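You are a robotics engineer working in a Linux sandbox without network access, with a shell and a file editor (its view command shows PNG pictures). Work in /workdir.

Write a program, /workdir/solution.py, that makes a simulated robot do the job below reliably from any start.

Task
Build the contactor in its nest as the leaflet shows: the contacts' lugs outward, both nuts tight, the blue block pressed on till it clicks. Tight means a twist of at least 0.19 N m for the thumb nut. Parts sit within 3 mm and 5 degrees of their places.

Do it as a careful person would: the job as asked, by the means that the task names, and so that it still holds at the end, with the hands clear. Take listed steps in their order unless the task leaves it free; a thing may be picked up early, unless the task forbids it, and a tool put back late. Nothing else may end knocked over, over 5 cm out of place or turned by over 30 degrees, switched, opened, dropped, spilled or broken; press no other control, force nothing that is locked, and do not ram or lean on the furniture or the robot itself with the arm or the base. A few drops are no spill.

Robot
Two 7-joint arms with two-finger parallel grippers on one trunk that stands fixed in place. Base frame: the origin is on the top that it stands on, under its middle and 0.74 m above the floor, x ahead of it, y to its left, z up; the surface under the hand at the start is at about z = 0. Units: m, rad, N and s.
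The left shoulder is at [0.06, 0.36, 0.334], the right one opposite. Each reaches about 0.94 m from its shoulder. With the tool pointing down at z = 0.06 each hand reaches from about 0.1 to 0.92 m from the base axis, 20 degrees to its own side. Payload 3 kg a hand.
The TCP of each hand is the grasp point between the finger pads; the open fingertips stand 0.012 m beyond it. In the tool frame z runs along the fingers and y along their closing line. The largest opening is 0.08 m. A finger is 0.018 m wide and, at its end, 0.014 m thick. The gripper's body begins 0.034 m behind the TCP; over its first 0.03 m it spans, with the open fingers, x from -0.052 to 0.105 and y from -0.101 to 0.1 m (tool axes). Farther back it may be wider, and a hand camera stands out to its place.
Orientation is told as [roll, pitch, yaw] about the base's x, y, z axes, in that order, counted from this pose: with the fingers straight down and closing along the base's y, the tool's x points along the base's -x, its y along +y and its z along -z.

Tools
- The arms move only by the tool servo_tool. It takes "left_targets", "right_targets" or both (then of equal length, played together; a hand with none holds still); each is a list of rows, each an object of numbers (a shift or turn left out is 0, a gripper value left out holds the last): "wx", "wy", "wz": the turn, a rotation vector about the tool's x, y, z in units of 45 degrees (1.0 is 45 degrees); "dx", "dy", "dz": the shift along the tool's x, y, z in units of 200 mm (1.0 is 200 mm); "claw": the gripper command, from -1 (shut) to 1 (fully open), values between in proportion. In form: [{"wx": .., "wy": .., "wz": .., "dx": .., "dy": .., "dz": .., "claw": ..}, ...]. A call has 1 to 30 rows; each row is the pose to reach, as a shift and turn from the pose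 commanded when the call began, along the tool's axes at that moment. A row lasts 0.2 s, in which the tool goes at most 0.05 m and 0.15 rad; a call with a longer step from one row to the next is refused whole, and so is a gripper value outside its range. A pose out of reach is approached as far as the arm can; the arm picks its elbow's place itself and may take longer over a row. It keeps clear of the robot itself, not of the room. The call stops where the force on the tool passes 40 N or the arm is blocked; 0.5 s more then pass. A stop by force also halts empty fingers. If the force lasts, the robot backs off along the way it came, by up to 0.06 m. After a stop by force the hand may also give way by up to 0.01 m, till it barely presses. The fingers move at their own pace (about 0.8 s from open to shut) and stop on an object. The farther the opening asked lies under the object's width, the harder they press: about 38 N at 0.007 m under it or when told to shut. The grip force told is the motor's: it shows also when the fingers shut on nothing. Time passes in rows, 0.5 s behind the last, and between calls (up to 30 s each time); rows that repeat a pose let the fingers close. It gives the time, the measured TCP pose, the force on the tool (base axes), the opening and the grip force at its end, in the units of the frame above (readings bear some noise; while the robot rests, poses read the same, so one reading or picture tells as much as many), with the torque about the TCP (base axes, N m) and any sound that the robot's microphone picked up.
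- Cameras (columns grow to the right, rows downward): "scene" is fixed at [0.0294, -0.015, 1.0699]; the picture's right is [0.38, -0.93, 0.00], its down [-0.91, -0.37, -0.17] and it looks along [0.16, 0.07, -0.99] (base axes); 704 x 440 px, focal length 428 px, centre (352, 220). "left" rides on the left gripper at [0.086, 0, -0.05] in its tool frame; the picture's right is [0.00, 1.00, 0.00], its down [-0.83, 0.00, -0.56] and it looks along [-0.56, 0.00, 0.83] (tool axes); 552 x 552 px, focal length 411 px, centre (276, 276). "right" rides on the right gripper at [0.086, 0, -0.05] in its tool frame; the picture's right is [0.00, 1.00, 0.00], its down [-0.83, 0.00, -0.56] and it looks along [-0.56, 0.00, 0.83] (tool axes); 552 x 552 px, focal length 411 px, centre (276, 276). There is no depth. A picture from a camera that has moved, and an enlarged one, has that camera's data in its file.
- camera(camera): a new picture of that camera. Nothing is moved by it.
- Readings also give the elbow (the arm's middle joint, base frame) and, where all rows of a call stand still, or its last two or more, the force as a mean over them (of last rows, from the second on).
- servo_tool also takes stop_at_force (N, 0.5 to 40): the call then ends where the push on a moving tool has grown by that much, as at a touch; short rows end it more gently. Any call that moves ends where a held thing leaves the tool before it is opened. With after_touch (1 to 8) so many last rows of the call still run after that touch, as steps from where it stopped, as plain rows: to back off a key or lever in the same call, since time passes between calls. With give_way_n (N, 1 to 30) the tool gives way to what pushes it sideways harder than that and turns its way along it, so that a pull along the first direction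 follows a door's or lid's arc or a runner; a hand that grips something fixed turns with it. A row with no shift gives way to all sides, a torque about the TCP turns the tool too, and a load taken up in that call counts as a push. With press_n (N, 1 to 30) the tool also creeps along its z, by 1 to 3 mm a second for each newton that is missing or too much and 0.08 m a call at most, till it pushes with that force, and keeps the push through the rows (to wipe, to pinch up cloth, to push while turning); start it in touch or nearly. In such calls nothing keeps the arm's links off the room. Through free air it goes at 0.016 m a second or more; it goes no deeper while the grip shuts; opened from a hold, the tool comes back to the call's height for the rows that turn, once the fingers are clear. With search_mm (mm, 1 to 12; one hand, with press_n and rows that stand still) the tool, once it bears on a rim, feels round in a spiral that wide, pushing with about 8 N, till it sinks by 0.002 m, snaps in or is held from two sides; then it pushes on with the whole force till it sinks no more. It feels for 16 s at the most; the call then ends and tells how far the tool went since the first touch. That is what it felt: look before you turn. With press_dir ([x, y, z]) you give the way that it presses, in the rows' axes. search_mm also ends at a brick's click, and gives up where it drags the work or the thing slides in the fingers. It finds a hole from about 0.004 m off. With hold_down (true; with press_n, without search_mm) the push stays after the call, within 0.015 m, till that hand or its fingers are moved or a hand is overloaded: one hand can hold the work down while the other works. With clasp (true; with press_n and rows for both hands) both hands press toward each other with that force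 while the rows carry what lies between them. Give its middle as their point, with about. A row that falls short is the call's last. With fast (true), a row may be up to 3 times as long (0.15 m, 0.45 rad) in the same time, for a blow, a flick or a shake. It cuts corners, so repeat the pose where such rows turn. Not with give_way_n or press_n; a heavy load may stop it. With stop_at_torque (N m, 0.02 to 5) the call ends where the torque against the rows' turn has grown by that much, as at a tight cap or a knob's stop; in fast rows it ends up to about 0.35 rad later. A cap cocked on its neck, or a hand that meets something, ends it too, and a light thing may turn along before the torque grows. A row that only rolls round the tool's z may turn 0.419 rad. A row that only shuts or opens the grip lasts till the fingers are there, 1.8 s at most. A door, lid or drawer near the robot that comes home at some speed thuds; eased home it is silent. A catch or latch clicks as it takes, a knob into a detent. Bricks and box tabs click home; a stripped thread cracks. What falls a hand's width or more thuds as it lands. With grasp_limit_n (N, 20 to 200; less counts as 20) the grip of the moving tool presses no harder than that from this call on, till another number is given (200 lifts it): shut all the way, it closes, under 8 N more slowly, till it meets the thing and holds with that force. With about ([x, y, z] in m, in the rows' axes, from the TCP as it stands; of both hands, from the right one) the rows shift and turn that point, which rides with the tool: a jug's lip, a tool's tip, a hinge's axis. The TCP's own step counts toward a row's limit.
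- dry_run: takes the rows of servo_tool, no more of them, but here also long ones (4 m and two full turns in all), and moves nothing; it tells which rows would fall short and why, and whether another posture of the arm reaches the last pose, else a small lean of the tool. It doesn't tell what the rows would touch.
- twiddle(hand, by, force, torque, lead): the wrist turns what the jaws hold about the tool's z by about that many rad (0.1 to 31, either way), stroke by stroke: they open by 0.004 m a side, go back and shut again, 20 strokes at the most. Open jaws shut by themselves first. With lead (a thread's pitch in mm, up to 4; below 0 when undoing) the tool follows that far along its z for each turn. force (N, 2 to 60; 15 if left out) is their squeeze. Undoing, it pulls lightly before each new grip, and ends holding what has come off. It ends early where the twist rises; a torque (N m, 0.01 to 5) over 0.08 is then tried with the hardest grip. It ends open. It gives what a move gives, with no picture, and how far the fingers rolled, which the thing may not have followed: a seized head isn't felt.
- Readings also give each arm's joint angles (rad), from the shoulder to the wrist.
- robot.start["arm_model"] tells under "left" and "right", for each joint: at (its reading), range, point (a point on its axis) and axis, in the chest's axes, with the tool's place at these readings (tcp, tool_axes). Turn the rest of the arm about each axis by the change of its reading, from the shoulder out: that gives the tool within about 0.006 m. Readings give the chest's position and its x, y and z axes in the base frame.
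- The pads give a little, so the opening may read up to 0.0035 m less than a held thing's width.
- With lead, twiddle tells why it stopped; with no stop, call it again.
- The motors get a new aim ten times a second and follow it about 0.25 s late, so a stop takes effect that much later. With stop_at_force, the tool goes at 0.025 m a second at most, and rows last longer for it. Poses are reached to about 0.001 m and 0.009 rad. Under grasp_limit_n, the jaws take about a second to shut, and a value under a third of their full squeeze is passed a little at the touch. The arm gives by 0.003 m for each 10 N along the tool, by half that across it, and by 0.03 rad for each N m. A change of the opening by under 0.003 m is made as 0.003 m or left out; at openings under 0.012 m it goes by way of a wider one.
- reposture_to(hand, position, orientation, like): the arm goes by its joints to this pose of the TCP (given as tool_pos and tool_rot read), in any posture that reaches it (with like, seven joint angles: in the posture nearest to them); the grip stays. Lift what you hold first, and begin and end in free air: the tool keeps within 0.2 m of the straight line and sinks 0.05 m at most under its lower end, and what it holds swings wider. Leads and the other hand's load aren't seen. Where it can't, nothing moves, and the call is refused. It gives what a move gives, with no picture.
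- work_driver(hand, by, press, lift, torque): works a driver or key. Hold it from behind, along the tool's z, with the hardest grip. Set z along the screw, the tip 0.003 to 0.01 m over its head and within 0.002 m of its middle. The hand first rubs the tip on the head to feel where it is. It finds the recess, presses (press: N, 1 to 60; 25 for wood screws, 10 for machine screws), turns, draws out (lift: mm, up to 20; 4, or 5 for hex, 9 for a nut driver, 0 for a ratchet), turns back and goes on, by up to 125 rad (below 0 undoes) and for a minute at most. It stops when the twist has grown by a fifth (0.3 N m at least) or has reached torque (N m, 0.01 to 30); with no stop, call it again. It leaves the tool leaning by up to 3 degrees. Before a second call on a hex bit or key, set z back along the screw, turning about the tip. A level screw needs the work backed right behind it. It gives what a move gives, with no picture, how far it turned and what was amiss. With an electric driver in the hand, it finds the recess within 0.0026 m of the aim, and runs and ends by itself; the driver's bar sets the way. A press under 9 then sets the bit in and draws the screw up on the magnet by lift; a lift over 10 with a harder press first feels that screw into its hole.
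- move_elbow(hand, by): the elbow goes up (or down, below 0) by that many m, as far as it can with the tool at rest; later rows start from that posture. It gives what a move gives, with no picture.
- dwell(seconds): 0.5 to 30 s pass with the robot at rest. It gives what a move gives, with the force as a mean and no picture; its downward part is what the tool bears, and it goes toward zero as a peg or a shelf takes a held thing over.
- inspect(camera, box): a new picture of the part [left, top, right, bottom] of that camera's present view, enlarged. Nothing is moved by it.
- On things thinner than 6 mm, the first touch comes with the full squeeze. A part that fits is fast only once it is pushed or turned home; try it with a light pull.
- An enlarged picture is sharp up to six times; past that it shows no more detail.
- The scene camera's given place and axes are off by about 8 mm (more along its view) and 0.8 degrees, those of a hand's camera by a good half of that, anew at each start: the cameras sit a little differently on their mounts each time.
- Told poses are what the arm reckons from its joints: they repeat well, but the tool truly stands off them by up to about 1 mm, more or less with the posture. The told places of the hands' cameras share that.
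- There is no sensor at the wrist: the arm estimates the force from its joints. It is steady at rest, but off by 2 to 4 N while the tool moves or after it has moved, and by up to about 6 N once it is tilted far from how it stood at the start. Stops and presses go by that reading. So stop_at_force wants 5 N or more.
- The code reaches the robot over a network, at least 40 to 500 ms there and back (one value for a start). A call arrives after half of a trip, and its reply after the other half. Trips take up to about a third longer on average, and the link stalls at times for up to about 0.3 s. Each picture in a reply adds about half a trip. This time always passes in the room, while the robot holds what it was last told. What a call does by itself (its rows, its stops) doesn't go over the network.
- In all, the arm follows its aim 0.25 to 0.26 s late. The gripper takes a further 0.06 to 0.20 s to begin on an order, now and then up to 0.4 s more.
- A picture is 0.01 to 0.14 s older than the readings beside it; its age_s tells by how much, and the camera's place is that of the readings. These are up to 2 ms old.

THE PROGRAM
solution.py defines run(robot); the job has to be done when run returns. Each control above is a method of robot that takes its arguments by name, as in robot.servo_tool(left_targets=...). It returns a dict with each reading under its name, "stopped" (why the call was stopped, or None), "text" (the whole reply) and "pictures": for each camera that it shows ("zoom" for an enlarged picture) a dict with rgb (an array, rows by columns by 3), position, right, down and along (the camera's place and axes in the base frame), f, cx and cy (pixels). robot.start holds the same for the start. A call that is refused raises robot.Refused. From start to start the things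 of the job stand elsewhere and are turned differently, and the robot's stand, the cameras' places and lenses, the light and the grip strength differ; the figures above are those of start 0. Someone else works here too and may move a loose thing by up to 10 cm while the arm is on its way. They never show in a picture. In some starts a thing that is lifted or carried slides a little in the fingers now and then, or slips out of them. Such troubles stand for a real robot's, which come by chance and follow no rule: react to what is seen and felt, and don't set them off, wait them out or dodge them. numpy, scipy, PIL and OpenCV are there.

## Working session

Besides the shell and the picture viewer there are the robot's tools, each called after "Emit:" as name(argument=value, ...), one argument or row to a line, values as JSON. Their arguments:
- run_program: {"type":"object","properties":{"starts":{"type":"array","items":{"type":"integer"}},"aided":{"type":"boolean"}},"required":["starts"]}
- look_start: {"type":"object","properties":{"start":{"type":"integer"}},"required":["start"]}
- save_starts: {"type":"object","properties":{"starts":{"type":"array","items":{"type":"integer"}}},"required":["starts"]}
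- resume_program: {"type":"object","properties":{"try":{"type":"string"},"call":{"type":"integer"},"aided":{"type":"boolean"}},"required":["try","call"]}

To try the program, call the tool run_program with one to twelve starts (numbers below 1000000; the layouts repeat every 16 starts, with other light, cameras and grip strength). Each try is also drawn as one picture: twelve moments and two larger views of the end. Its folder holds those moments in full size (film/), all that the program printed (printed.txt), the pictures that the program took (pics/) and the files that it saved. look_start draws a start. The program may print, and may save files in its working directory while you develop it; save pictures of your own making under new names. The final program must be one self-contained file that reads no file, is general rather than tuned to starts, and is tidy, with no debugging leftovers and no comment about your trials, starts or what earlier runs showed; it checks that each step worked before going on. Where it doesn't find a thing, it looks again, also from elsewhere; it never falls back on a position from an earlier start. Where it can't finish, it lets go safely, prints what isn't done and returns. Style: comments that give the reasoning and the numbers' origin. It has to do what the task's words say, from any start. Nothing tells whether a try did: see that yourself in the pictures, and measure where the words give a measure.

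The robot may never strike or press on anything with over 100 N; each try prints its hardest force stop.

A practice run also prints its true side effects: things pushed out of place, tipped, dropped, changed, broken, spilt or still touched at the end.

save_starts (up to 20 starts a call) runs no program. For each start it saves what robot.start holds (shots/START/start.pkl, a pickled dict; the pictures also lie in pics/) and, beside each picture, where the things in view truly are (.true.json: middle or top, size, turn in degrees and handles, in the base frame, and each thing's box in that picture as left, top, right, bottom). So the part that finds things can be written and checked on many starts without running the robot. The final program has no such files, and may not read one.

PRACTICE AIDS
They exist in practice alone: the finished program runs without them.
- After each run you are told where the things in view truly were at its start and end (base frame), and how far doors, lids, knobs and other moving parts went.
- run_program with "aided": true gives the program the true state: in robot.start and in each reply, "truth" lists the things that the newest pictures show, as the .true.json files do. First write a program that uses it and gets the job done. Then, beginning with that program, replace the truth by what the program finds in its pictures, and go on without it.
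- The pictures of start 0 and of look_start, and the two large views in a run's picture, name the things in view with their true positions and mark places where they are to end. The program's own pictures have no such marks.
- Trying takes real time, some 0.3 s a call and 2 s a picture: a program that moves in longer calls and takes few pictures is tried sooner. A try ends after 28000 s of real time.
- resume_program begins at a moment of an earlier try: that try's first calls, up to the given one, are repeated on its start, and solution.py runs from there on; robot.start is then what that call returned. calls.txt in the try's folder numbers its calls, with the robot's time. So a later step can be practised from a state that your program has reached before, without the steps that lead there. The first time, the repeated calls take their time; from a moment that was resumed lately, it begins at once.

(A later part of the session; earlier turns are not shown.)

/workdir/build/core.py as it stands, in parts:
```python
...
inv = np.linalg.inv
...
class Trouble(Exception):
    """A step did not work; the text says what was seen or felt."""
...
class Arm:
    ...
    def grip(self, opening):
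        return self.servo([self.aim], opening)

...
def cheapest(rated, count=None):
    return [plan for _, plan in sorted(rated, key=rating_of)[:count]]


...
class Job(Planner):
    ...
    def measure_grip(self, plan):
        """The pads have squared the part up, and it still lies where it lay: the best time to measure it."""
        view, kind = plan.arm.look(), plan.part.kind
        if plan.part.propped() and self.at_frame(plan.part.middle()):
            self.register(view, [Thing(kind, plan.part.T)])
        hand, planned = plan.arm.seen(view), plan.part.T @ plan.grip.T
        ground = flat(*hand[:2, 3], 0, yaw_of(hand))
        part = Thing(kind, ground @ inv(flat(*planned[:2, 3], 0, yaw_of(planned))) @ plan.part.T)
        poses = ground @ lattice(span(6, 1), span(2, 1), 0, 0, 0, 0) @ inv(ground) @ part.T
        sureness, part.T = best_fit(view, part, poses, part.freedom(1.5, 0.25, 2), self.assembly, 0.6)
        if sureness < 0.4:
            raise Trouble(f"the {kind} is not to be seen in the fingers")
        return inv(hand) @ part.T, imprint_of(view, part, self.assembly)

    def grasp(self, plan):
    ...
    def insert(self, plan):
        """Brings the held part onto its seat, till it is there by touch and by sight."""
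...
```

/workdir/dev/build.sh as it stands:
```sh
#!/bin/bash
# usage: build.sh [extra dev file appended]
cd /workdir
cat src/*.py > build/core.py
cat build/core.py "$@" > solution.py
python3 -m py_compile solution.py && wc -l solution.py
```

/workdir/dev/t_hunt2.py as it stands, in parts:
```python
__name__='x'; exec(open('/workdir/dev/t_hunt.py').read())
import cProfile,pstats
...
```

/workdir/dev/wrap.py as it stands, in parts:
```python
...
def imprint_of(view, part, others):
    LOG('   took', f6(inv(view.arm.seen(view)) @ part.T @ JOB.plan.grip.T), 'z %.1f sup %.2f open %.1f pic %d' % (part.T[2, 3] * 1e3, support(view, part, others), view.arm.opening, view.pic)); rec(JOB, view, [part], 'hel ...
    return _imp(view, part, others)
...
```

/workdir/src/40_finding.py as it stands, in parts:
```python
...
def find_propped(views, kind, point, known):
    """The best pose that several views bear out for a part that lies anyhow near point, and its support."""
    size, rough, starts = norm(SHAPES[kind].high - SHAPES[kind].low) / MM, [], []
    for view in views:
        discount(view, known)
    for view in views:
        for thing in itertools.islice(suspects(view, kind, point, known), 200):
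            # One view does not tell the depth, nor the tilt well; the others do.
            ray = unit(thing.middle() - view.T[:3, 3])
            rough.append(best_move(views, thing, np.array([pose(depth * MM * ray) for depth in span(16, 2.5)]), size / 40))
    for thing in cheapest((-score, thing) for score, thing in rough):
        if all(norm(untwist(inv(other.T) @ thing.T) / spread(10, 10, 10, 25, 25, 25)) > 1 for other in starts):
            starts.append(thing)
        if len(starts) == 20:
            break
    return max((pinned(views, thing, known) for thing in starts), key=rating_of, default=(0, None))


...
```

```bash
cd /workdir && python3 - <<'EOF'
import sys; sys.path.insert(0,'/workdir/dev'); from ed import *
sub('''    for thing in cheapest((-score, thing) for score, thing in rough):
''','''    for _, thing in sorted(rough, key=rating_of, reverse=True):
''')
sub('''        if sureness < 0.4:
            raise Trouble(f"the {kind} is not to be seen in the fingers")
        return inv(hand) @ part.T, imprint_of(view, part, self.assembly)
''','''        if sureness > 0.4:
            return inv(hand) @ part.T, imprint_of(view, part, self.assembly)
        if plan.drop is None:       # to be set down on the mat, it need not be known so well
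            return inv(plan.grip.T), None
        raise Trouble(f"the {kind} is not to be seen in the fingers")
''')
EOF
dev/build.sh dev/wrap.py dev/opt.py; cat dev/opt.py
```

```text
2377 solution.py
```

Emit:
run_program(
  starts=[39,50,46,36,40,53,44,33,35],
)

```text
start 39: the program ran to its end; ended at 1326 s after 777 calls; force stops 0; side effects: none; picture: runs/034_start39/film.png
truly, at the start (base frame, m): magnet coil middle [0.29, 0.213, 0.014], turned 29.0 degrees; return spring middle [0.144, 0.272, 0.007], turned 133.0 degrees; contact carrier middle [0.138, 0.17, 0.02], turned 20.0 degrees; contact bridge middle [0.191, -0.173, 0.006], turned 18.0 degrees; contact bridge middle [0.459, -0.131, 0.006], turned -51.0 degrees; contact bridge middle [0.444, 0.089, 0.006], turned 93.0 degrees; terminal rail middle [0.262, 0.373, 0.011], turned -90.0 degrees; fixed contact middle [0.201, -0.01, 0.01], turned -168.0 degrees; fixed contact middle [0.507, -0.352, 0.01], turned -89.0 degrees; fixed contact middle [0.445, 0.017, 0.01], turned -165.0 degrees; terminal rail middle [0.416, 0.394, 0.011], turned -160.0 degrees; fixed contact middle [0.387, -0.165, 0.01], turned 0.0 degrees; fixed contact middle [0.384, 0.069, 0.01], turned 1.0 degrees; fixed contact middle [0.15, 0.097, 0.01], turned 130.0 degrees; arc chute middle [0.439, 0.185, 0.02], turned -78.0 degrees; thumb nut middle [0.213, -0.102, 0.007], turned -96.0 degrees
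truly, at the end (base frame, m): terminal rail middle [0.27, 0.05, 0.077], turned -90.0 degrees; fixed contact middle [0.27, 0.05, 0.086], turned -90.0 degrees; fixed contact middle [0.269, 0.08, 0.086], turned -89.0 degrees; fixed contact middle [0.331, 0.08, 0.085], turned 89.0 degrees; terminal rail middle [0.33, 0.05, 0.077], turned -90.0 degrees; fixed contact middle [0.331, 0.02, 0.085], turned 91.0 degrees; fixed contact middle [0.27, 0.02, 0.086], turned -89.0 degrees; fixed contact middle [0.331, 0.05, 0.085], turned 89.0 degrees; arc chute middle [0.3, 0.051, 0.095], turned -90.0 degrees; thumb nut middle [0.3, 0.108, 0.115], turned -165.0 degrees; thumb nut middle [0.3, -0.008, 0.115], turned -17.0 degrees; auxiliary block middle [0.3, 0.051, 0.121], turned 90.0 degrees
Setback: the spring has turned in the fingers
Setback: the left arm stopped on its way: stopped in row 4 (left hand): the held thing left the tool; the commanded pose is now the measured one
Setback: the left arm stopped on its way: stopped in row 4 (left hand): the held thing left the tool; the commanded pose is now the measured one
BUILT

start 50: the program ran to its end; ended at 1446 s after 638 calls; force stops 0; side effects: none; picture: runs/034_start50/film.png
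truly, at the start (base frame, m): magnet coil middle [0.417, 0.327, 0.014], turned -18.0 degrees; return spring middle [0.394, 0.081, 0.007], turned -88.0 degrees; contact carrier middle [0.108, 0.214, 0.02], turned 100.0 degrees; contact bridge middle [0.448, -0.237, 0.006], turned 48.0 degrees; contact bridge middle [0.343, -0.218, 0.006], turned 97.0 degrees; contact bridge middle [0.188, -0.266, 0.006], turned 83.0 degrees; terminal rail middle [0.227, 0.334, 0.011], turned 110.0 degrees; fixed contact middle [0.178, 0.109, 0.01], turned -171.0 degrees; fixed contact middle [0.136, 0.015, 0.01], turned -167.0 degrees; fixed contact middle [0.407, -0.122, 0.01], turned -145.0 degrees; terminal rail middle [0.251, 0.204, 0.011], turned 166.0 degrees; fixed contact middle [0.255, -0.377, 0.01], turned 102.0 degrees; fixed contact middle [0.184, -0.207, 0.01], turned -129.0 degrees; fixed contact middle [0.405, -0.068, 0.01], turned 75.0 degrees; arc chute middle [0.39, 0.199, 0.02], turned 60.0 degrees; thumb nut middle [0.523, -0.242, 0.007], turned -80.0 degrees
truly, at the end (base frame, m): contact bridge middle [0.3, 0.08, 0.089], turned 90.0 degrees; contact bridge middle [0.3, 0.05, 0.089], turned 90.0 degrees; terminal rail middle [0.33, 0.05, 0.077], turned 90.0 degrees; fixed contact middle [0.27, 0.081, 0.085], turned -91.0 degrees; fixed contact middle [0.33, 0.05, 0.086], turned 89.0 degrees; fixed contact middle [0.269, 0.051, 0.085], turned -90.0 degrees; terminal rail middle [0.27, 0.051, 0.077], turned -90.0 degrees; fixed contact middle [0.33, 0.02, 0.086], turned 89.0 degrees; fixed contact middle [0.269, 0.021, 0.085], turned -91.0 degrees; fixed contact middle [0.331, 0.079, 0.086], turned 89.0 degrees; arc chute middle [0.3, 0.05, 0.095], turned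 90.0 degrees; thumb nut middle [0.3, 0.108, 0.115], turned -140.0 degrees; thumb nut middle [0.3, -0.008, 0.115], turned 160.0 degrees; auxiliary block middle [0.3, 0.05, 0.121], turned -91.0 degrees
Setback: the right arm stopped on its way: stopped in row 4 (right hand): the held thing left the tool; the commanded pose is now the measured one
Setback: the left arm stopped on its way: stopped in row 4 (left hand): the held thing left the tool; the commanded pose is now the measured one
Setback: the right arm stopped on its way: stopped in row 11 (right hand): the held thing left the tool; the commanded pose is now the measured one
BUILT

start 46: the program ran to its end; ended at 1276 s after 702 calls; force stops 0; side effects: none; picture: runs/034_start46/film.png
truly, at the start (base frame, m): magnet coil middle [0.117, 0.179, 0.014], turned 12.0 degrees; contact bridge middle [0.116, 0.012, 0.006], turned -19.0 degrees; contact bridge middle [0.2, 0.211, 0.006], turned 30.0 degrees; contact bridge middle [0.385, -0.058, 0.006], turned 20.0 degrees; terminal rail middle [0.276, 0.483, 0.011], turned 34.0 degrees; fixed contact middle [0.315, -0.12, 0.01], turned -117.0 degrees; fixed contact middle [0.404, 0.138, 0.01], turned 59.0 degrees; fixed contact middle [0.271, -0.258, 0.01], turned 0.0 degrees; terminal rail middle [0.326, 0.375, 0.011], turned 4.0 degrees; fixed contact middle [0.385, -0.133, 0.01], turned 40.0 degrees; fixed contact middle [0.356, -0.281, 0.01], turned 66.0 degrees; arc chute middle [0.45, 0.263, 0.02], turned -95.0 degrees; thumb nut middle [0.37, -0.223, 0.007], turned -166.0 degrees; thumb nut middle [0.206, -0.266, 0.007], turned -85.0 degrees; auxiliary block middle [0.53, -0.204, 0.013], turned -180.0 degrees; leaflet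 middle [0.602, 0.117, 0.133], turned -89.0 degrees
truly, at the end (base frame, m): contact carrier middle [0.3, 0.099, 0.074], turned 90.0 degrees; contact bridge middle [0.3, 0.13, 0.089], turned -90.0 degrees; contact bridge middle [0.301, 0.07, 0.089], turned 90.0 degrees; contact bridge middle [0.3, 0.1, 0.089], turned 90.0 degrees; fixed contact middle [0.268, 0.1, 0.086], turned -90.0 degrees; fixed contact middle [0.33, 0.07, 0.085], turned 89.0 degrees; fixed contact middle [0.269, 0.13, 0.086], turned -91.0 degrees; terminal rail middle [0.33, 0.099, 0.077], turned -90.0 degrees; fixed contact middle [0.269, 0.07, 0.086], turned -90.0 degrees; fixed contact middle [0.33, 0.1, 0.085], turned 91.0 degrees; fixed contact middle [0.331, 0.129, 0.085], turned 90.0 degrees; arc chute middle [0.3, 0.1, 0.095], turned -90.0 degrees; thumb nut middle [0.3, 0.158, 0.115], turned 144.0 degrees; thumb nut middle [0.3, 0.042, 0.115], turned -136.0 degrees
BUILT

start 36: the program ran to its end; ended at 1655 s after 766 calls; force stops 0; side effects: none; picture: runs/034_start36/film.png
truly, at the start (base frame, m): magnet coil middle [0.458, 0.103, 0.014], turned -66.0 degrees; return spring middle [0.426, 0.015, 0.007], turned -73.0 degrees; contact carrier middle [0.26, 0.304, 0.02], turned -75.0 degrees; contact bridge middle [0.224, -0.189, 0.006], turned 115.0 degrees; contact bridge middle [0.246, -0.261, 0.006], turned 107.0 degrees; contact bridge middle [0.404, -0.061, 0.006], turned -109.0 degrees; terminal rail middle [0.055, 0.173, 0.011], turned -83.0 degrees; fixed contact middle [0.191, -0.314, 0.01], turned -128.0 degrees; fixed contact middle [0.474, -0.121, 0.01], turned -88.0 degrees; fixed contact middle [0.31, -0.106, 0.01], turned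 130.0 degrees; terminal rail middle [0.216, 0.421, 0.011], turned -31.0 degrees; fixed contact middle [0.145, -0.084, 0.01], turned -143.0 degrees; fixed contact middle [0.132, 0.039, 0.01], turned 147.0 degrees; fixed contact middle [0.472, -0.057, 0.01], turned 45.0 degrees; arc chute middle [0.391, 0.371, 0.02], turned -156.0 degrees; thumb nut middle [0.086, -0.197, 0.007], turned -88.0 degrees
truly, at the end (base frame, m): contact carrier middle [0.3, 0.1, 0.074], turned -90.0 degrees; contact bridge middle [0.3, 0.13, 0.089], turned 90.0 degrees; contact bridge middle [0.3, 0.069, 0.089], turned 90.0 degrees; contact bridge middle [0.3, 0.1, 0.089], turned -90.0 degrees; terminal rail middle [0.33, 0.1, 0.077], turned -90.0 degrees; fixed contact middle [0.27, 0.13, 0.085], turned -90.0 degrees; fixed contact middle [0.27, 0.1, 0.085], turned -89.0 degrees; fixed contact middle [0.331, 0.099, 0.086], turned 89.0 degrees; terminal rail middle [0.27, 0.1, 0.077], turned 90.0 degrees; fixed contact middle [0.27, 0.07, 0.085], turned -90.0 degrees; fixed contact middle [0.331, 0.129, 0.086], turned 90.0 degrees; fixed contact middle [0.331, 0.069, 0.086], turned 89.0 degrees; arc chute middle [0.3, 0.101, 0.095], turned -90.0 degrees; thumb nut middle [0.3, 0.158, 0.115], turned -147.0 degrees; thumb nut middle [0.3, 0.042, 0.115], turned 156.0 degrees; auxiliary block middle [0.3, 0.101, 0.121], turned -90.0 degrees
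BUILT

start 40: the program ran to its end; ended at 1252 s after 704 calls; force stops 0; side effects: none; picture: runs/034_start40/film.png
truly, at the start (base frame, m): magnet coil middle [0.24, 0.226, 0.014], turned 10.0 degrees; return spring middle [0.206, -0.013, 0.007], turned -52.0 degrees; contact carrier middle [0.181, 0.353, 0.02], turned 121.0 degrees; contact bridge middle [0.147, -0.234, 0.006], turned 26.0 degrees; contact bridge middle [0.074, -0.091, 0.006], turned -77.0 degrees; contact bridge middle [0.442, 0.017, 0.006], turned 85.0 degrees; terminal rail middle [0.382, 0.329, 0.011], turned 171.0 degrees; fixed contact middle [0.438, 0.1, 0.01], turned -179.0 degrees; fixed contact middle [0.198, -0.098, 0.01], turned -150.0 degrees; fixed contact middle [0.194, 0.149, 0.01], turned 19.0 degrees; terminal rail middle [0.442, 0.454, 0.011], turned 69.0 degrees; fixed contact middle [0.418, -0.105, 0.01], turned 13.0 degrees; fixed contact middle [0.493, -0.179, 0.01], turned -48.0 degrees; fixed contact middle [0.31, -0.126, 0.01], turned 110.0 degrees; arc chute middle [0.403, 0.228, 0.02], turned 156.0 degrees; thumb nut middle [0.385, -0.358, 0.007], turned -79.0 degrees
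truly, at the end (base frame, m): terminal rail middle [0.27, 0.05, 0.077], turned 90.0 degrees; fixed contact middle [0.269, 0.02, 0.086], turned -90.0 degrees; fixed contact middle [0.268, 0.08, 0.086], turned -90.0 degrees; fixed contact middle [0.331, 0.019, 0.085], turned 89.0 degrees; terminal rail middle [0.33, 0.049, 0.077], turned 90.0 degrees; fixed contact middle [0.331, 0.08, 0.085], turned 88.0 degrees; fixed contact middle [0.269, 0.05, 0.086], turned -90.0 degrees; fixed contact middle [0.331, 0.049, 0.085], turned 90.0 degrees; arc chute middle [0.299, 0.05, 0.095], turned 90.0 degrees; thumb nut middle [0.3, -0.008, 0.115], turned -147.0 degrees; thumb nut middle [0.3, 0.108, 0.115], turned 170.0 degrees; auxiliary block middle [0.3, 0.05, 0.121], turned 90.0 degrees
BUILT

start 53: the program ran to its end; ended at 2195 s after 1044 calls; force stops 0; side effects: none; picture: runs/034_start53/film.png
truly, at the start (base frame, m): magnet coil middle [0.279, 0.227, 0.014], turned -14.0 degrees; return spring middle [0.106, -0.236, 0.007], turned -95.0 degrees; contact carrier middle [0.11, 0.067, 0.02], turned -51.0 degrees; contact bridge middle [0.228, -0.349, 0.006], turned -150.0 degrees; contact bridge middle [0.3, -0.472, 0.006], turned 73.0 degrees; contact bridge middle [0.403, -0.252, 0.006], turned -21.0 degrees; terminal rail middle [0.173, -0.035, 0.011], turned 153.0 degrees; fixed contact middle [0.396, -0.467, 0.01], turned -98.0 degrees; fixed contact middle [0.42, -0.531, 0.01], turned -161.0 degrees; fixed contact middle [0.353, -0.135, 0.01], turned -39.0 degrees; terminal rail middle [0.29, 0.11, 0.011], turned 82.0 degrees; fixed contact middle [0.161, -0.159, 0.01], turned -177.0 degrees; fixed contact middle [0.372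, -0.59, 0.01], turned -96.0 degrees; arc chute middle [0.353, -0.072, 0.02], turned -180.0 degrees; thumb nut middle [0.23, -0.509, 0.007], turned 107.0 degrees; thumb nut middle [0.408, -0.322, 0.007], turned -86.0 degrees
truly, at the end (base frame, m): terminal rail middle [0.219, -0.199, 0.077], turned -90.0 degrees; fixed contact middle [0.218, -0.199, 0.086], turned -91.0 degrees; fixed contact middle [0.28, -0.199, 0.085], turned 90.0 degrees; fixed contact middle [0.218, -0.169, 0.086], turned -90.0 degrees; terminal rail middle [0.279, -0.199, 0.077], turned 90.0 degrees; fixed contact middle [0.28, -0.169, 0.085], turned 90.0 degrees; fixed contact middle [0.218, -0.229, 0.086], turned -91.0 degrees; fixed contact middle [0.28, -0.229, 0.085], turned 90.0 degrees; arc chute middle [0.249, -0.2, 0.095], turned -90.0 degrees; thumb nut middle [0.25, -0.258, 0.115], turned 101.0 degrees; thumb nut middle [0.25, -0.142, 0.115], turned -161.0 degrees; auxiliary block middle [0.249, -0.2, 0.121], turned -90.0 degrees
Setback: the left arm stopped on its way: stopped in row 7 (left hand): the held thing left the tool; the commanded pose is now the measured one
Setback: the chute stops 33 mm over its seat
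Setback: the left arm stopped on its way: stopped in row 4 (left hand): the held thing left the tool; the commanded pose is now the measured one
BUILT

start 44: the program ran to its end; ended at 1390 s after 1054 calls; force stops 0; side effects: none; picture: runs/034_start44/film.png
truly, at the start (base frame, m): magnet coil middle [0.227, 0.343, 0.014], turned -10.0 degrees; return spring middle [0.387, 0.367, 0.007], turned 37.0 degrees; contact carrier middle [0.26, 0.523, 0.02], turned -18.0 degrees; contact bridge middle [0.213, 0.064, 0.006], turned 38.0 degrees; contact bridge middle [0.374, 0.295, 0.006], turned -130.0 degrees; contact bridge middle [0.01, -0.087, 0.006], turned 167.0 degrees; terminal rail middle [0.282, 0.376, 0.011], turned -88.0 degrees; fixed contact middle [0.46, 0.02, 0.01], turned -51.0 degrees; fixed contact middle [0.177, 0.175, 0.01], turned -124.0 degrees; fixed contact middle [0.318, -0.104, 0.01], turned 69.0 degrees; terminal rail middle [0.382, 0.508, 0.011], turned 120.0 degrees; fixed contact middle [0.354, -0.16, 0.01], turned -83.0 degrees; fixed contact middle [0.138, -0.114, 0.01], turned -101.0 degrees; fixed contact middle [0.415, -0.076, 0.01], turned 153.0 degrees; arc chute middle [0.461, 0.279, 0.02], turned 92.0 degrees; thumb nut middle [0.116, -0.009, 0.007], turned -88.0 degrees
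truly, at the end (base frame, m): magnet coil middle [0.299, 0.151, 0.026], turned -90.0 degrees; return spring middle [0.3, 0.15, 0.047], turned 27.0 degrees; contact carrier middle [0.299, 0.15, 0.074], turned -90.0 degrees; contact bridge middle [0.3, 0.15, 0.089], turned 90.0 degrees; contact bridge middle [0.299, 0.12, 0.088], turned 90.0 degrees; contact bridge middle [-0.036, -0.054, 0.006], turned -86.0 degrees; terminal rail middle [0.27, 0.15, 0.077], turned -90.0 degrees; fixed contact middle [0.269, 0.12, 0.086], turned -90.0 degrees; fixed contact middle [0.268, 0.179, 0.086], turned -90.0 degrees; fixed contact middle [0.332, 0.121, 0.086], turned 90.0 degrees; terminal rail middle [0.33, 0.151, 0.077], turned 90.0 degrees; fixed contact middle [0.268, 0.149, 0.086], turned -89.0 degrees; fixed contact middle [0.332, 0.181, 0.086], turned 91.0 degrees; fixed contact middle [0.332, 0.151, 0.086], turned 91.0 degrees; arc chute middle [0.419, -0.28, 0.02], turned 90.0 degrees; thumb nut middle [0.116, -0.009, 0.007], turned -88.0 degrees
Setback: the left arm stopped on its way: it fell short
Setback: the fingers closed to 0.0 mm on the bridge
Setback: no bridge can be taken from where it lies
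Setback: no bridge can be taken from where it lies
Setback: no bridge can be taken from where it lies
Setback: no bridge can be taken from where it lies
Setback: no bridge can be taken from where it lies
Setback: no bridge can be taken from where it lies
NOT FINISHED no further bridge could be built in

start 33: the program ran to its end; ended at 1239 s after 715 calls; force stops 0; side effects: none; picture: runs/034_start33/film.png
truly, at the start (base frame, m): magnet coil middle [0.228, 0.242, 0.014], turned 78.0 degrees; return spring middle [0.124, -0.029, 0.007], turned 38.0 degrees; contact carrier middle [0.31, 0.139, 0.02], turned -171.0 degrees; contact bridge middle [0.14, 0.133, 0.006], turned 23.0 degrees; contact bridge middle [0.398, -0.153, 0.006], turned 138.0 degrees; contact bridge middle [0.195, -0.06, 0.006], turned 13.0 degrees; terminal rail middle [0.271, 0.403, 0.011], turned 5.0 degrees; fixed contact middle [0.464, -0.279, 0.01], turned -138.0 degrees; fixed contact middle [0.288, -0.133, 0.01], turned 110.0 degrees; fixed contact middle [0.084, -0.107, 0.01], turned -88.0 degrees; terminal rail middle [0.529, 0.275, 0.011], turned 15.0 degrees; fixed contact middle [0.327, -0.224, 0.01], turned -117.0 degrees; fixed contact middle [0.424, -0.095, 0.01], turned -18.0 degrees; fixed contact middle [0.208, -0.404, 0.01], turned -109.0 degrees; arc chute middle [0.417, 0.14, 0.02], turned 75.0 degrees; thumb nut middle [0.253, -0.196, 0.007], turned -112.0 degrees
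truly, at the end (base frame, m): contact bridge middle [0.301, -0.03, 0.089], turned 90.0 degrees; terminal rail middle [0.33, 0.0, 0.077], turned 90.0 degrees; fixed contact middle [0.269, 0.03, 0.085], turned -89.0 degrees; fixed contact middle [0.332, 0.03, 0.086], turned 89.0 degrees; fixed contact middle [0.331, 0.001, 0.086], turned 90.0 degrees; terminal rail middle [0.27, 0.0, 0.077], turned -90.0 degrees; fixed contact middle [0.269, -0.031, 0.085], turned -90.0 degrees; fixed contact middle [0.269, 0.0, 0.085], turned -91.0 degrees; fixed contact middle [0.332, -0.029, 0.086], turned 89.0 degrees; arc chute middle [0.3, 0.0, 0.095], turned 90.0 degrees; thumb nut middle [0.3, -0.058, 0.115], turned -155.0 degrees; thumb nut middle [0.3, 0.058, 0.115], turned 137.0 degrees; auxiliary block middle [0.3, 0.0, 0.121], turned 90.0 degrees
Setback: the left arm stopped on its way: stopped in row 5 (left hand): the held thing left the tool; the commanded pose is now the measured one
BUILT

start 35: the program ran to its end; ended at 1496 s after 727 calls; force stops 0; side effects: none; picture: runs/034_start35/film.png
truly, at the start (base frame, m): magnet coil middle [0.516, 0.261, 0.014], turned 5.0 degrees; return spring middle [0.321, 0.117, 0.007], turned -125.0 degrees; contact carrier middle [0.121, -0.027, 0.02], turned 84.0 degrees; contact bridge middle [0.217, -0.407, 0.006], turned -79.0 degrees; contact bridge middle [0.273, -0.227, 0.006], turned 174.0 degrees; contact bridge middle [0.209, -0.256, 0.006], turned -62.0 degrees; terminal rail middle [0.288, 0.267, 0.011], turned -107.0 degrees; fixed contact middle [0.406, -0.108, 0.01], turned -145.0 degrees; fixed contact middle [0.319, -0.189, 0.01], turned 154.0 degrees; fixed contact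 middle [0.269, -0.351, 0.01], turned 67.0 degrees; terminal rail middle [0.418, 0.19, 0.011], turned -72.0 degrees; fixed contact middle [0.369, -0.369, 0.01], turned 33.0 degrees; fixed contact middle [0.399, -0.26, 0.01], turned -88.0 degrees; fixed contact middle [0.372, -0.196, 0.01], turned 178.0 degrees; arc chute middle [0.119, 0.132, 0.02], turned -180.0 degrees; thumb nut middle [0.426, -0.447, 0.007], turned 121.0 degrees
truly, at the end (base frame, m): contact bridge middle [0.3, -0.019, 0.089], turned -90.0 degrees; contact bridge middle [0.301, -0.079, 0.089], turned -90.0 degrees; contact bridge middle [0.301, -0.049, 0.089], turned -90.0 degrees; terminal rail middle [0.33, -0.049, 0.077], turned -90.0 degrees; fixed contact middle [0.27, -0.079, 0.085], turned -90.0 degrees; fixed contact middle [0.331, -0.079, 0.086], turned 90.0 degrees; fixed contact middle [0.331, -0.049, 0.086], turned 91.0 degrees; terminal rail middle [0.271, -0.049, 0.077], turned -90.0 degrees; fixed contact middle [0.27, -0.049, 0.085], turned -90.0 degrees; fixed contact middle [0.27, -0.019, 0.085], turned -90.0 degrees; fixed contact middle [0.331, -0.02, 0.086], turned 89.0 degrees; arc chute middle [0.301, -0.05, 0.095], turned 90.0 degrees; thumb nut middle [0.3, 0.008, 0.115], turned 46.0 degrees; thumb nut middle [0.3, -0.108, 0.115], turned 104.0 degrees; auxiliary block middle [0.301, -0.05, 0.121], turned 89.0 degrees
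Setback: the right arm stopped on its way: stopped in row 3 (right hand): the held thing left the tool; the commanded pose is now the measured one
BUILT
```

```bash
cd /workdir; grep -n "Setback\|PICK bridge" runs/034_start44/dev.log | head -30; n=$(grep -n "fell short" runs/034_start44/dev.log | head -1 | cut -d: -f1); sed -n "$((n-25)),$((n+70))p" runs/034_start44/dev.log | cut -c1-220
```

```text
22: 130 PICK bridge left (215,64,-0) 38d w 45.8 hand (213,63,19) 38d tilt 15 -> MAT (240,-20,0) 60d drop None rest 0 0
200: 464 PICK bridge right (240,-20,0) 60d w 45.8 hand (240,-20,17) -120d -> (0,0,83) -0d drop 0.0025 rest 0 0
215: 488 PICK bridge right (374,295,0) 51d w 45.8 hand (374,295,17) 51d -> (-30,0,83) 180d drop 0.0025 rest 0 0
237: 523 PICK bridge left (10,-88,0) 167d w 45.8 hand (15,-89,20) 167d tilt 40 -> MAT (140,-100,0) 180d drop None rest 0 0
240: 528 >> Setback: the left arm stopped on its way: it fell short
353: 649 PICK bridge left (12,-87,0) 167d w 0.0 hand (18,-90,17) -33d tilt 27 -> MAT (140,-100,0) 180d drop None rest 0 0
356: 659 >> Setback: the fingers closed to 0.0 mm on the bridge
381: 699 >> Setback: no bridge can be taken from where it lies
406: 770 >> Setback: no bridge can be taken from where it lies
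431: 841 >> Setback: no bridge can be taken from where it lies
456: 911 >> Setback: no bridge can be taken from where it lies
482: 983 >> Setback: no bridge can be taken from where it lies
507:1054 >> Setback: no bridge can be taken from where it lies
 488 PICK bridge right (374,295,0) 51d w 45.8 hand (374,295,17) 51d -> (-30,0,83) 180d drop 0.0025 rest 0 0
 495    took -0.3 -0.2 -0.2 0.5 0.2 -0.0 z 0.6 sup 0.96 open 45.2 pic 143
 499    held -0.4 -0.2 -0.3 0.5 0.1 -0.1 sup 0.63 open 45.2 pic 144
 499       off -1.3 2.3 26.5 0.7 -0.0 0.4 frame sup 0.74 F [-0.5, -0.4, -1.4]
 501    held -0.5 -0.2 -0.3 0.5 -0.0 -0.1 sup 0.64 open 45.2 pic 145
 501       off -0.2 0.7 19.4 0.2 -0.3 -0.2 frame sup 0.74 F [-1.4, 0.2, -1.2]
 503    held -0.5 -0.2 -0.3 0.5 -0.1 -0.1 sup 0.65 open 45.2 pic 146
 503       off -0.8 -0.4 14.1 0.1 0.2 -0.2 frame sup 0.73 F [-1.0, 0.0, -2.2]
 505    held -0.4 -0.2 -0.3 0.4 -0.1 -0.1 sup 0.61 open 45.2 pic 147
 505       off 0.3 -0.3 14.1 0.1 0.2 -0.2 frame sup 0.74 F [-1.4, 0.1, -2.8]
 507    held -0.7 -0.2 -0.5 0.4 -0.5 -0.2 sup 0.60 open 45.2 pic 148
 507       off -0.4 -0.8 7.8 -0.0 -0.3 -0.2 frame sup 0.69 F [0.1, 1.0, -1.2]
 509    held -0.2 0.0 -0.2 0.0 0.5 0.5 sup 0.70 open 45.2 pic 149
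 509       off -0.5 -0.6 3.0 -0.4 0.6 0.6 frame sup 0.77 F [0.9, 0.6, -1.3]
 509    left 3.0
 512    SITS bridge 0.4 -0.8 0.1 0.3 0.7 -0.3 sup 0.90 0.52 0.63 0.33 0.54 pic 150
 512 checkpoint cpu 51
 517    [dry] row 7, 9 (row 7: the arm would meet the robot's body; short by 0.051 m and 0.314 rad; another p
 518    [dry] row 7, 9 (row 7: the arm would meet the robot's body; short by 0.04 m and 0.262 rad; no clear p
 519    [dry] row 7, 8, 9 (row 7: the arm would meet the other arm; short by 0.089 m and 0.803 rad; another p
 520    [dry] row 7, 9 (row 7: the arm would meet the robot's body; short by 0.029 m and 0.192 rad; no clear 
 521    [dry] row 7 (row 7: the arm would meet the robot's body; short by 0.047 m and 0.297 rad; another post
 523 PICK bridge left (10,-88,0) 167d w 45.8 hand (15,-89,20) 167d tilt 40 -> MAT (140,-100,0) 180d drop None rest 0 0
 528    [reach] r as the arm can: row 1 (row 1: the arm would meet the robot's body; short by 0.036 m and 0.0 rad)
 528    short 22.5 1.3 27.6 0.1 0.0 0.0 at (15,-90,64) 167d tilt 40 [0.695, 0.543, 0.757, 2.382, 0.449, 0.675, 0.799]
 528 >> Setback: the left arm stopped on its way: it fell short
 528 RECOVER at (15,-90,64) 167d tilt 40 gripping False
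 532    new bridge (12,-87,0) 167d rest 0 pic 152
 532 checkpoint cpu 53
 533    [dry] row 9 (row 9: the arm would meet the robot's body; short by 0.044 m and 0.0 rad; no clear postu
 534    [dry] row 7, 8 (row 7: the arm would meet the other arm; short by 0.034 m and 0.436 rad; another post
 535    [dry] row 9 (row 9: the arm would meet the robot's body; short by 0.021 m and 0.0 rad; no clear postu
 536    [dry] row 7 (row 7: the arm would meet the robot's body; short by 0.044 m and 0.0 rad; no clear postu
 537    [dry] row 7 (row 7: the arm would meet the robot's body; short by 0.045 m and 0.0 rad; no clear postu
 538    [dry] row 7, 8, 9 (row 7: the arm would meet the other arm; short by 0.05 m and 0.681 rad; another po
 540    [dry] row 12, 13, 14, 15, 16, 17, 18, 19 (row 12: the arm would meet the other arm; short by 0.014 m 
 541    [dry] row 12, 13, 14, 15, 16, 17, 18, 19 (row 12: the arm would meet the other arm; short by 0.011 m 
 542    [dry] row 12, 13, 14, 15, 16, 17, 18, 19 (row 12: the arm would meet the other arm; short by 0.009 m 
 543    [dry] row 12, 13, 14, 15, 16, 17, 18, 19 (row 12: the arm would meet the other arm; short by 0.034 m 
 544    [dry] row 12, 13, 14, 15, 16, 17 (row 12: the arm would meet the other arm; short by 0.017 m and 0.17
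 545    [dry] row 12, 13, 14, 15, 16, 17, 18, 19 (row 12: the arm would meet the other arm; short by 0.025 m 
 546    [dry] row 12, 13, 14, 15, 16, 17, 18 (row 12: the arm would meet the other arm; short by 0.039 m and 
 547    [dry] row 12, 13, 14, 15, 16, 17, 18, 19 (row 12: the arm would meet the other arm; short by 0.039 m 
 548    [dry] row 4, 5, 6, 7, 8 (row 4: the arm would meet the other arm; short by 0.003 m and 0.105 rad; ano
 549    [dry] row 5, 6, 7, 8 (row 5: the arm would meet the other arm; short by 0.038 m and 0.157 rad; anothe
 550    [dry] row 9 (row 9: the arm would meet the robot's body; short by 0.034 m and 0.0 rad; no clear postu
 551    [dry] row 5, 6, 7, 8 (row 5: the arm would meet the other arm; short by 0.055 m and 0.332 rad; anothe
 552    [dry] row 9 (row 9: the arm would meet the robot's body; short by 0.044 m and 0.0 rad; no clear postu
 553    [dry] row 5, 6, 7, 8 (row 5: the arm would meet the other arm; short by 0.044 m and 0.175 rad; no cle
 554    [dry] row 5 (row 5: the arm would meet the robot's body; short by 0.044 m and 0.0 rad; no clear postu
 555    [dry] row 5, 6, 7 (row 5: the arm would meet the other arm; short by 0.033 m and 0.209 rad; another p
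 556    [dry] row 3, 4, 5, 6, 7, 8 (row 3: the arm would meet the other arm; short by 0.001 m and 0.052 rad; 
 557    [dry] row 4, 5, 6, 7, 8 (row 4: the arm would meet the other arm; short by 0.002 m and 0.297 rad; ano
 563    [dry] row 6, 7, 8 (row 6: the arm would meet the other arm; short by 0.13 m and 0.262 rad; another po
 564    [dry] row 7, 9 (row 7: the arm would meet the robot's body; short by 0.041 m and 0.244 rad; another p
 565    [dry] row 7, 9 (row 7: the arm would meet the robot's body; short by 0.03 m and 0.209 rad; no clear p
 566    [dry] row 7, 8, 9 (row 7: the arm would meet the other arm; short by 0.086 m and 0.768 rad; another p
 567    [dry] row 7, 9 (row 7: the arm would meet the robot's body; short by 0.02 m and 0.122 rad; no clear p
 568    [dry] row 8 (row 8: the arm would meet the robot's body; short by 0.044 m and 0.0 rad; no clear postu
 569    [dry] row 7 (row 7: the arm would meet the robot's body; short by 0.037 m and 0.227 rad; another post
 570    [dry] row 8 (row 8: the arm would meet the robot's body; short by 0.045 m and 0.0 rad; no clear postu
 571    [dry] row 7, 8, 9 (row 7: the arm would meet the robot's body; short by 0.054 m and 0.576 rad; anothe
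 572    [dry] row 7, 8, 9 (row 7: the arm would meet the other arm; short by 0.075 m and 0.663 rad; another p
 573    [dry] row 5, 6, 7, 8 (row 5: the arm would meet the other arm; short by 0.009 m and 0.017 rad; anothe
 574    [dry] row 6, 7, 8, 9 (row 6: the arm would meet the other arm; short by 0.082 m and 0.227 rad; no cle
 575    [dry] row 7, 9 (row 7: the arm would meet the robot's body; short by 0.037 m and 0.262 rad; no clear 
 576    [dry] row 6, 7, 8, 9 (row 6: the arm would meet the other arm; short by 0.071 m and 0.192 rad; anothe
 577    [dry] row 9 (row 9: the arm would meet the robot's body; short by 0.044 m and 0.0 rad; no clear postu
 578    [dry] row 6, 7, 8, 9 (row 6: the arm would meet the other arm; short by 0.089 m and 0.244 rad; no cle
 579    [dry] row 8 (row 8: the arm would meet the robot's body; short by 0.045 m and 0.0 rad; no clear postu
 580    [dry] row 6, 7, 8, 9 (row 6: the arm would meet the other arm; short by 0.047 m and 0.105 rad; anothe
 581    [dry] row 6, 7, 8, 9 (row 6: the arm would meet the other arm; short by 0.153 m and 0.279 rad; anothe
 582    [dry] row 7 (row 7: the arm would meet the robot's body; short by 0.04 m and 0.244 rad; another postu
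 583    [dry] row 7, 9 (row 7: the arm would meet the robot's body; short by 0.038 m and 0.227 rad; another p
 584    [dry] row 7, 9 (row 7: the arm would meet the robot's body; short by 0.03 m and 0.209 rad; no clear p
 585    [dry] row 7, 9 (row 7: the arm would meet the robot's body; short by 0.041 m and 0.244 rad; another p
 586    [dry] row 7, 9 (row 7: the arm would meet the robot's body; short by 0.03 m and 0.209 rad; no clear p
 587    [dry] row 7, 9 (row 7: the arm would meet the robot's body; short by 0.039 m and 0.262 rad; no clear 
 588    [dry] row 7, 9 (row 7: the arm would meet the robot's body; short by 0.057 m and 0.367 rad; no clear 
 589    [dry] row 5, 6, 7, 8 (row 5: the arm would meet the other arm; short by 0.005 m and 0.017 rad; anothe
 590    [dry] row 7, 8, 9 (row 7: the arm would meet the other arm; short by 0.086 m and 0.768 rad; another p
 591    [dry] row 7, 9 (row 7: the arm would meet the robot's body; short by 0.041 m and 0.244 rad; another p
 592    [dry] row 7, 9 (row 7: the arm would meet the robot's body; short by 0.03 m and 0.209 rad; no clear p
 593    [dry] row 7, 9 (row 7: the arm would meet the robot's body; short by 0.037 m and 0.262 rad; no clear 
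 594    [dry] row 7 (row 7: the arm would meet the robot's body; short by 0.037 m and 0.227 rad; another post
 595    [dry] row 7, 8, 9 (row 7: the arm would meet the other arm; short by 0.09 m and 0.785 rad; another po
 596    [dry] row 7, 8, 9 (row 7: the arm would meet the other arm; short by 0.083 m and 0.698 rad; another p
 597    [dry] row 8 (row 8: the arm would meet the robot's body; short by 0.046 m and 0.0 rad; no clear postu
 598    [dry] row 7, 8, 9 (row 7: the arm would meet the other arm; short by 0.058 m and 0.401 rad; no clear 
 599    [dry] row 9 (row 9: the arm would meet the robot's body; short by 0.043 m and 0.0 rad; no clear postu
 600    [dry] row 8 (row 8: the arm would meet the robot's body; short by 0.045 m and 0.0 rad; no clear postu
 601    [dry] row 9 (row 9: the arm would meet the robot's body; short by 0.045 m and 0.0 rad; no clear postu
 602    [dry] row 9 (row 9: the arm would meet the robot's body; short by 0.043 m and 0.0 rad; no clear postu
 603    [dry] row 8 (row 8: the arm would meet the robot's body; short by 0.043 m and 0.0 rad; no clear postu
 604    [dry] row 8 (row 8: the arm would meet the robot's body; short by 0.043 m and 0.0 rad; another postur
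 605    [dry] row 7, 8, 9 (row 7: the arm would meet the robot's body; short by 0.052 m and 0.559 rad; anothe
```

View /workdir/runs/034_start44/film.png

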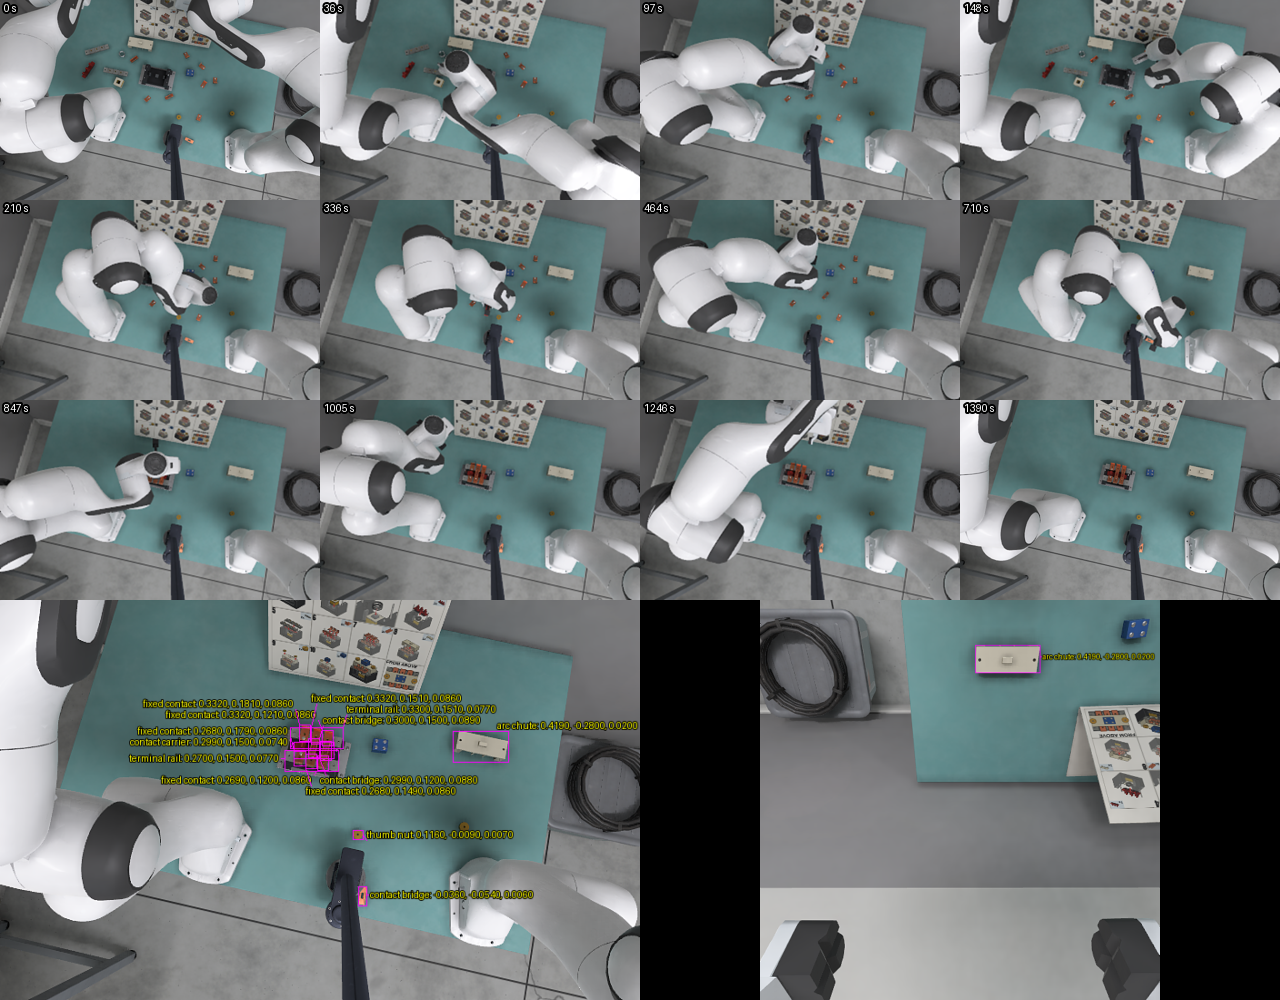

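```bash
cd /workdir && ls -d runs/*_start12 runs/*_start28; for r in runs/*_start12 runs/*_start28; do echo $r; grep -h "PICK bridge.*(1\?[0-9],-[89][0-9]" $r/dev.log; done; sed -n 340,381p runs/034_start44/dev.log | cut -c1-200; grep -n "^ *64[0-9]\|^ *65[0-9]" runs/034_start44/calls.txt | cut -c1-200 | head -30
```

```text
runs/009_start12
runs/027_start12
runs/030_start28
runs/009_start12
runs/027_start12
runs/030_start28
 635    [dry] row 6, 9 (row 6: the arm would meet the robot's body; short by 0.037 m and 0.157 rad; another p
 636    [dry] row 7, 9 (row 7: the arm would meet the robot's body; short by 0.046 m and 0.035 rad; no clear 
 637    [dry] row 6 (row 6: the arm would meet the robot's body; short by 0.008 m and 0.035 rad; another post
 638    [dry] row 7 (row 7: the arm would meet the robot's body; short by 0.032 m and 0.017 rad; another post
 639    [dry] row 7 (row 7: the arm would meet the robot's body; short by 0.021 m and 0.122 rad; another post
 640    [dry] row 6, 9 (row 6: the arm would meet the robot's body; short by 0.068 m and 0.157 rad; another p
 641    [dry] row 6, 7, 8 (row 6: the arm would meet the robot's body; short by 0.057 m and 0.157 rad; no cle
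 642    [dry] row 7 (row 7: the arm would meet the robot's body; short by 0.011 m and 0.07 rad; another postu
 643    [dry] row 6, 7, 8, 9 (row 6: the arm would meet the other arm; short by 0.076 m and 0.209 rad; anothe
 644    [dry] row 6, 7, 8 (row 6: the arm would meet the robot's body; short by 0.075 m and 0.209 rad; no cle
 645    [dry] row 7, 9 (row 7: the arm would meet the robot's body; short by 0.044 m and 0.244 rad; another p
 646    [dry] row 6 (row 6: the arm would meet the robot's body; short by 0.008 m and 0.035 rad; another post
 647    [dry] row 6, 7, 8, 9 (row 6: the arm would meet the other arm; short by 0.082 m and 0.227 rad; no cle
 649 PICK bridge left (12,-87,0) 167d w 0.0 hand (18,-90,17) -33d tilt 27 -> MAT (140,-100,0) 180d drop None rest 0 0
 654    reconsider bridge rest 0 pic 153
 656    reconsider bridge rest 0 pic 154
 659 >> Setback: the fingers closed to 0.0 mm on the bridge
 659 RECOVER at (15,-90,18) -33d tilt 27 gripping False
 665    short 2.7 -2.1 -1.1 0.2 0.0 0.1 at (423,321,618) 159d tilt 3 [0.393, -0.532, -0.187, 1.848, -0.086, 1.772, -0.159]
 675    new bridge (-37,-55,0) 94d rest 0 pic 159
 675 checkpoint cpu 62
 680    [dry] row 7, 8, 9 (row 7: the arm would meet the robot's body; short by 0.054 m and 0.401 rad; no cle
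 681    [dry] row 6, 7, 8, 9 (row 6: the arm would meet the robot's body; short by 0.029 m and 0.14 rad; no c
 682    [dry] row 7, 8, 9 (row 7: the arm would meet the robot's body; short by 0.054 m and 0.401 rad; no cle
 683    [dry] row 6, 7, 8, 9 (row 6: the arm would meet the robot's body; short by 0.029 m and 0.14 rad; no c
 684    [dry] row 7, 8, 9 (row 7: the arm would meet the other arm; short by 0.06 m and 0.436 rad; no clear p
 685    [dry] row 7, 8, 9 (row 7: the arm would meet the other arm; short by 0.064 m and 0.454 rad; no clear 
 686    [dry] row 7, 8, 9 (row 7: the arm would meet the other arm; short by 0.065 m and 0.471 rad; no clear 
 687    [dry] row 6, 7, 8, 9 (row 6: the arm would meet the other arm; short by 0.004 m and 0.017 rad; no cle
 688    [dry] row 7, 8, 9 (row 7: the arm would meet the robot's body; short by 0.047 m and 0.332 rad; no cle
 689    [dry] row 6, 7, 8, 9 (row 6: the arm would meet the robot's body; short by 0.036 m and 0.175 rad; no 
 690    [dry] row 6, 7, 8, 9 (row 6: the arm would meet the robot's body; short by 0.024 m and 0.122 rad; no 
 691    [dry] row 6, 7, 8, 9 (row 6: the arm would meet the other arm; short by 0.006 m and 0.035 rad; no cle
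 692    [dry] row 6, 7, 8, 9 (row 6: the arm would meet the robot's body; short by 0.027 m and 0.14 rad; no c
 693    [dry] row 7, 8, 9 (row 7: the arm would meet the robot's body; short by 0.039 m and 0.227 rad; no cle
 694    [dry] row 7, 8, 9 (row 7: the arm would meet the other arm; short by 0.102 m and 0.89 rad; no clear p
 695    [dry] row 6, 7, 8, 9 (row 6: the arm would meet the robot's body; short by 0.028 m and 0.14 rad; no c
 696    [dry] row 7, 8, 9 (row 7: the arm would meet the robot's body; short by 0.035 m and 0.209 rad; no cle
 697    [dry] row 7, 8, 9 (row 7: the arm would meet the robot's body; short by 0.092 m and 0.663 rad; no cle
 698    [dry] row 7, 8, 9 (row 7: the arm would meet the robot's body; short by 0.09 m and 0.489 rad; no clea
 699    [dry] row 6, 7, 8, 9 (row 6: the arm would meet the robot's body; short by 0.019 m and 0.087 rad; no 
 699 >> Setback: no bridge can be taken from where it lies
640:640 740.3 s dry_run
641:641 740.5 s dry_run
642:642 740.6 s dry_run
643:643 740.8 s dry_run
644:644 741.0 s dry_run
645:645 741.2 s dry_run
646:646 741.3 s dry_run
647:647 741.5 s dry_run
648:648 741.7 s dry_run
649:649 742.4 s dry_run
650:650 742.6 s dry_run
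651:651 749.2 s servo_tool
652:652 751.1 s servo_tool
653:653 752.7 s servo_tool
654:654 752.9 s camera
655:655 754.2 s servo_tool
656:656 754.4 s camera
657:657 755.9 s servo_tool
658:658 757.1 s servo_tool
659:659 758.6 s servo_toolgrep: runs/009_start12/dev.log: No such file or directory
```

```bash
cd /workdir && for r in runs/027_start12 runs/030_start28 runs/034_start44; do echo $r; grep -h " stock " $r/dev.log | grep -o "('bridge', '[^']*')"; grep -h "PICK bridge" $r/dev.log; done; cat dev/ov.py; python3 dev/ov.py 034_start44 151,152,153,154,155,159 1 3
```

```text
runs/027_start12
('bridge', '(9,-87,0) 167d')
('bridge', '(212,63,0) 38d')
('bridge', '(374,292,0) 50d')
 104 PICK bridge right (212,63,0) 38d w 45.8 hand (211,62,19) -142d tilt 15 -> MAT (180,60,0) 60d drop None rest 0 0
 475 PICK bridge right (180,58,0) 61d w 45.8 hand (180,58,17) -119d -> (-30,0,83) 0d drop 0.001 rest 0 0
runs/030_start28
('bridge', '(9,-86,0) 167d')
('bridge', '(375,295,0) 51d')
('bridge', '(215,63,-0) 38d')
 137 PICK bridge left (215,63,-0) 38d w 45.8 hand (213,62,19) 38d tilt 15 -> MAT (240,-20,0) 60d drop None rest 0 0
runs/034_start44
('bridge', '(10,-88,0) 167d')
('bridge', '(375,296,-0) 50d')
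('bridge', '(215,64,-0) 38d')
 130 PICK bridge left (215,64,-0) 38d w 45.8 hand (213,63,19) 38d tilt 15 -> MAT (240,-20,0) 60d drop None rest 0 0
 464 PICK bridge right (240,-20,0) 60d w 45.8 hand (240,-20,17) -120d -> (0,0,83) -0d drop 0.0025 rest 0 0
 488 PICK bridge right (374,295,0) 51d w 45.8 hand (374,295,17) 51d -> (-30,0,83) 180d drop 0.0025 rest 0 0
 523 PICK bridge left (10,-88,0) 167d w 45.8 hand (15,-89,20) 167d tilt 40 -> MAT (140,-100,0) 180d drop None rest 0 0
 649 PICK bridge left (12,-87,0) 167d w 0.0 hand (18,-90,17) -33d tilt 27 -> MAT (140,-100,0) 180d drop None rest 0 0
# overlay: ov.py RUN pic[,pic..] [zoom] [cols] [crop x0,y0,x1,y1]
exec(open('/workdir/dev/h.py').read())
run=glob.glob('/workdir/runs/'+sys.argv[1]+'*')[0]; REC=pickle.load(open(run+'/rec.pkl','rb'))
k=float(sys.argv[3]) if len(sys.argv)>3 else 1; ims=[]
for n in eval('['+sys.argv[2]+']'):
    f=sorted(glob.glob(f'{run}/pics/*.png'),key=lambda f:int(os.path.basename(f).split('_')[0]))[n-(0 if glob.glob(f'{run}/pics/000_scene.png') else 2)]; v=View(loadpic(f)); rs=[r for r in REC if r['pic']==n]
    im=cv2.resize(gam(v.rgb,0.7),None,fx=k,fy=k,interpolation=cv2.INTER_CUBIC)
    if rs and 'zoom' not in f:
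        r=rs[-1]; v.T=r['T']; v.fingers=[Thing('fingers',r['fingers'],None,finger_shape(round(r['opening'])))]
        th=[Thing(*t) for t in r['things']]
        (os.environ.get('ONLY') or draw(v,th[r['n']:],th,im,k,(255,255,0))); draw(v,th[:r['n']],th,im,k,(0,255,255))
    if len(sys.argv)>5:
        a,b,c,d=(int(x*k) for x in eval(sys.argv[5])); im=im[b:d,a:c].copy()
    cv2.putText(im,str(n),(5,15),0,0.5,(255,255,255),1); ims.append(im)
sheet(ims,'/workdir/view/a.png',int(sys.argv[4]) if len(sys.argv)>4 else min(3,len(ims)))
```

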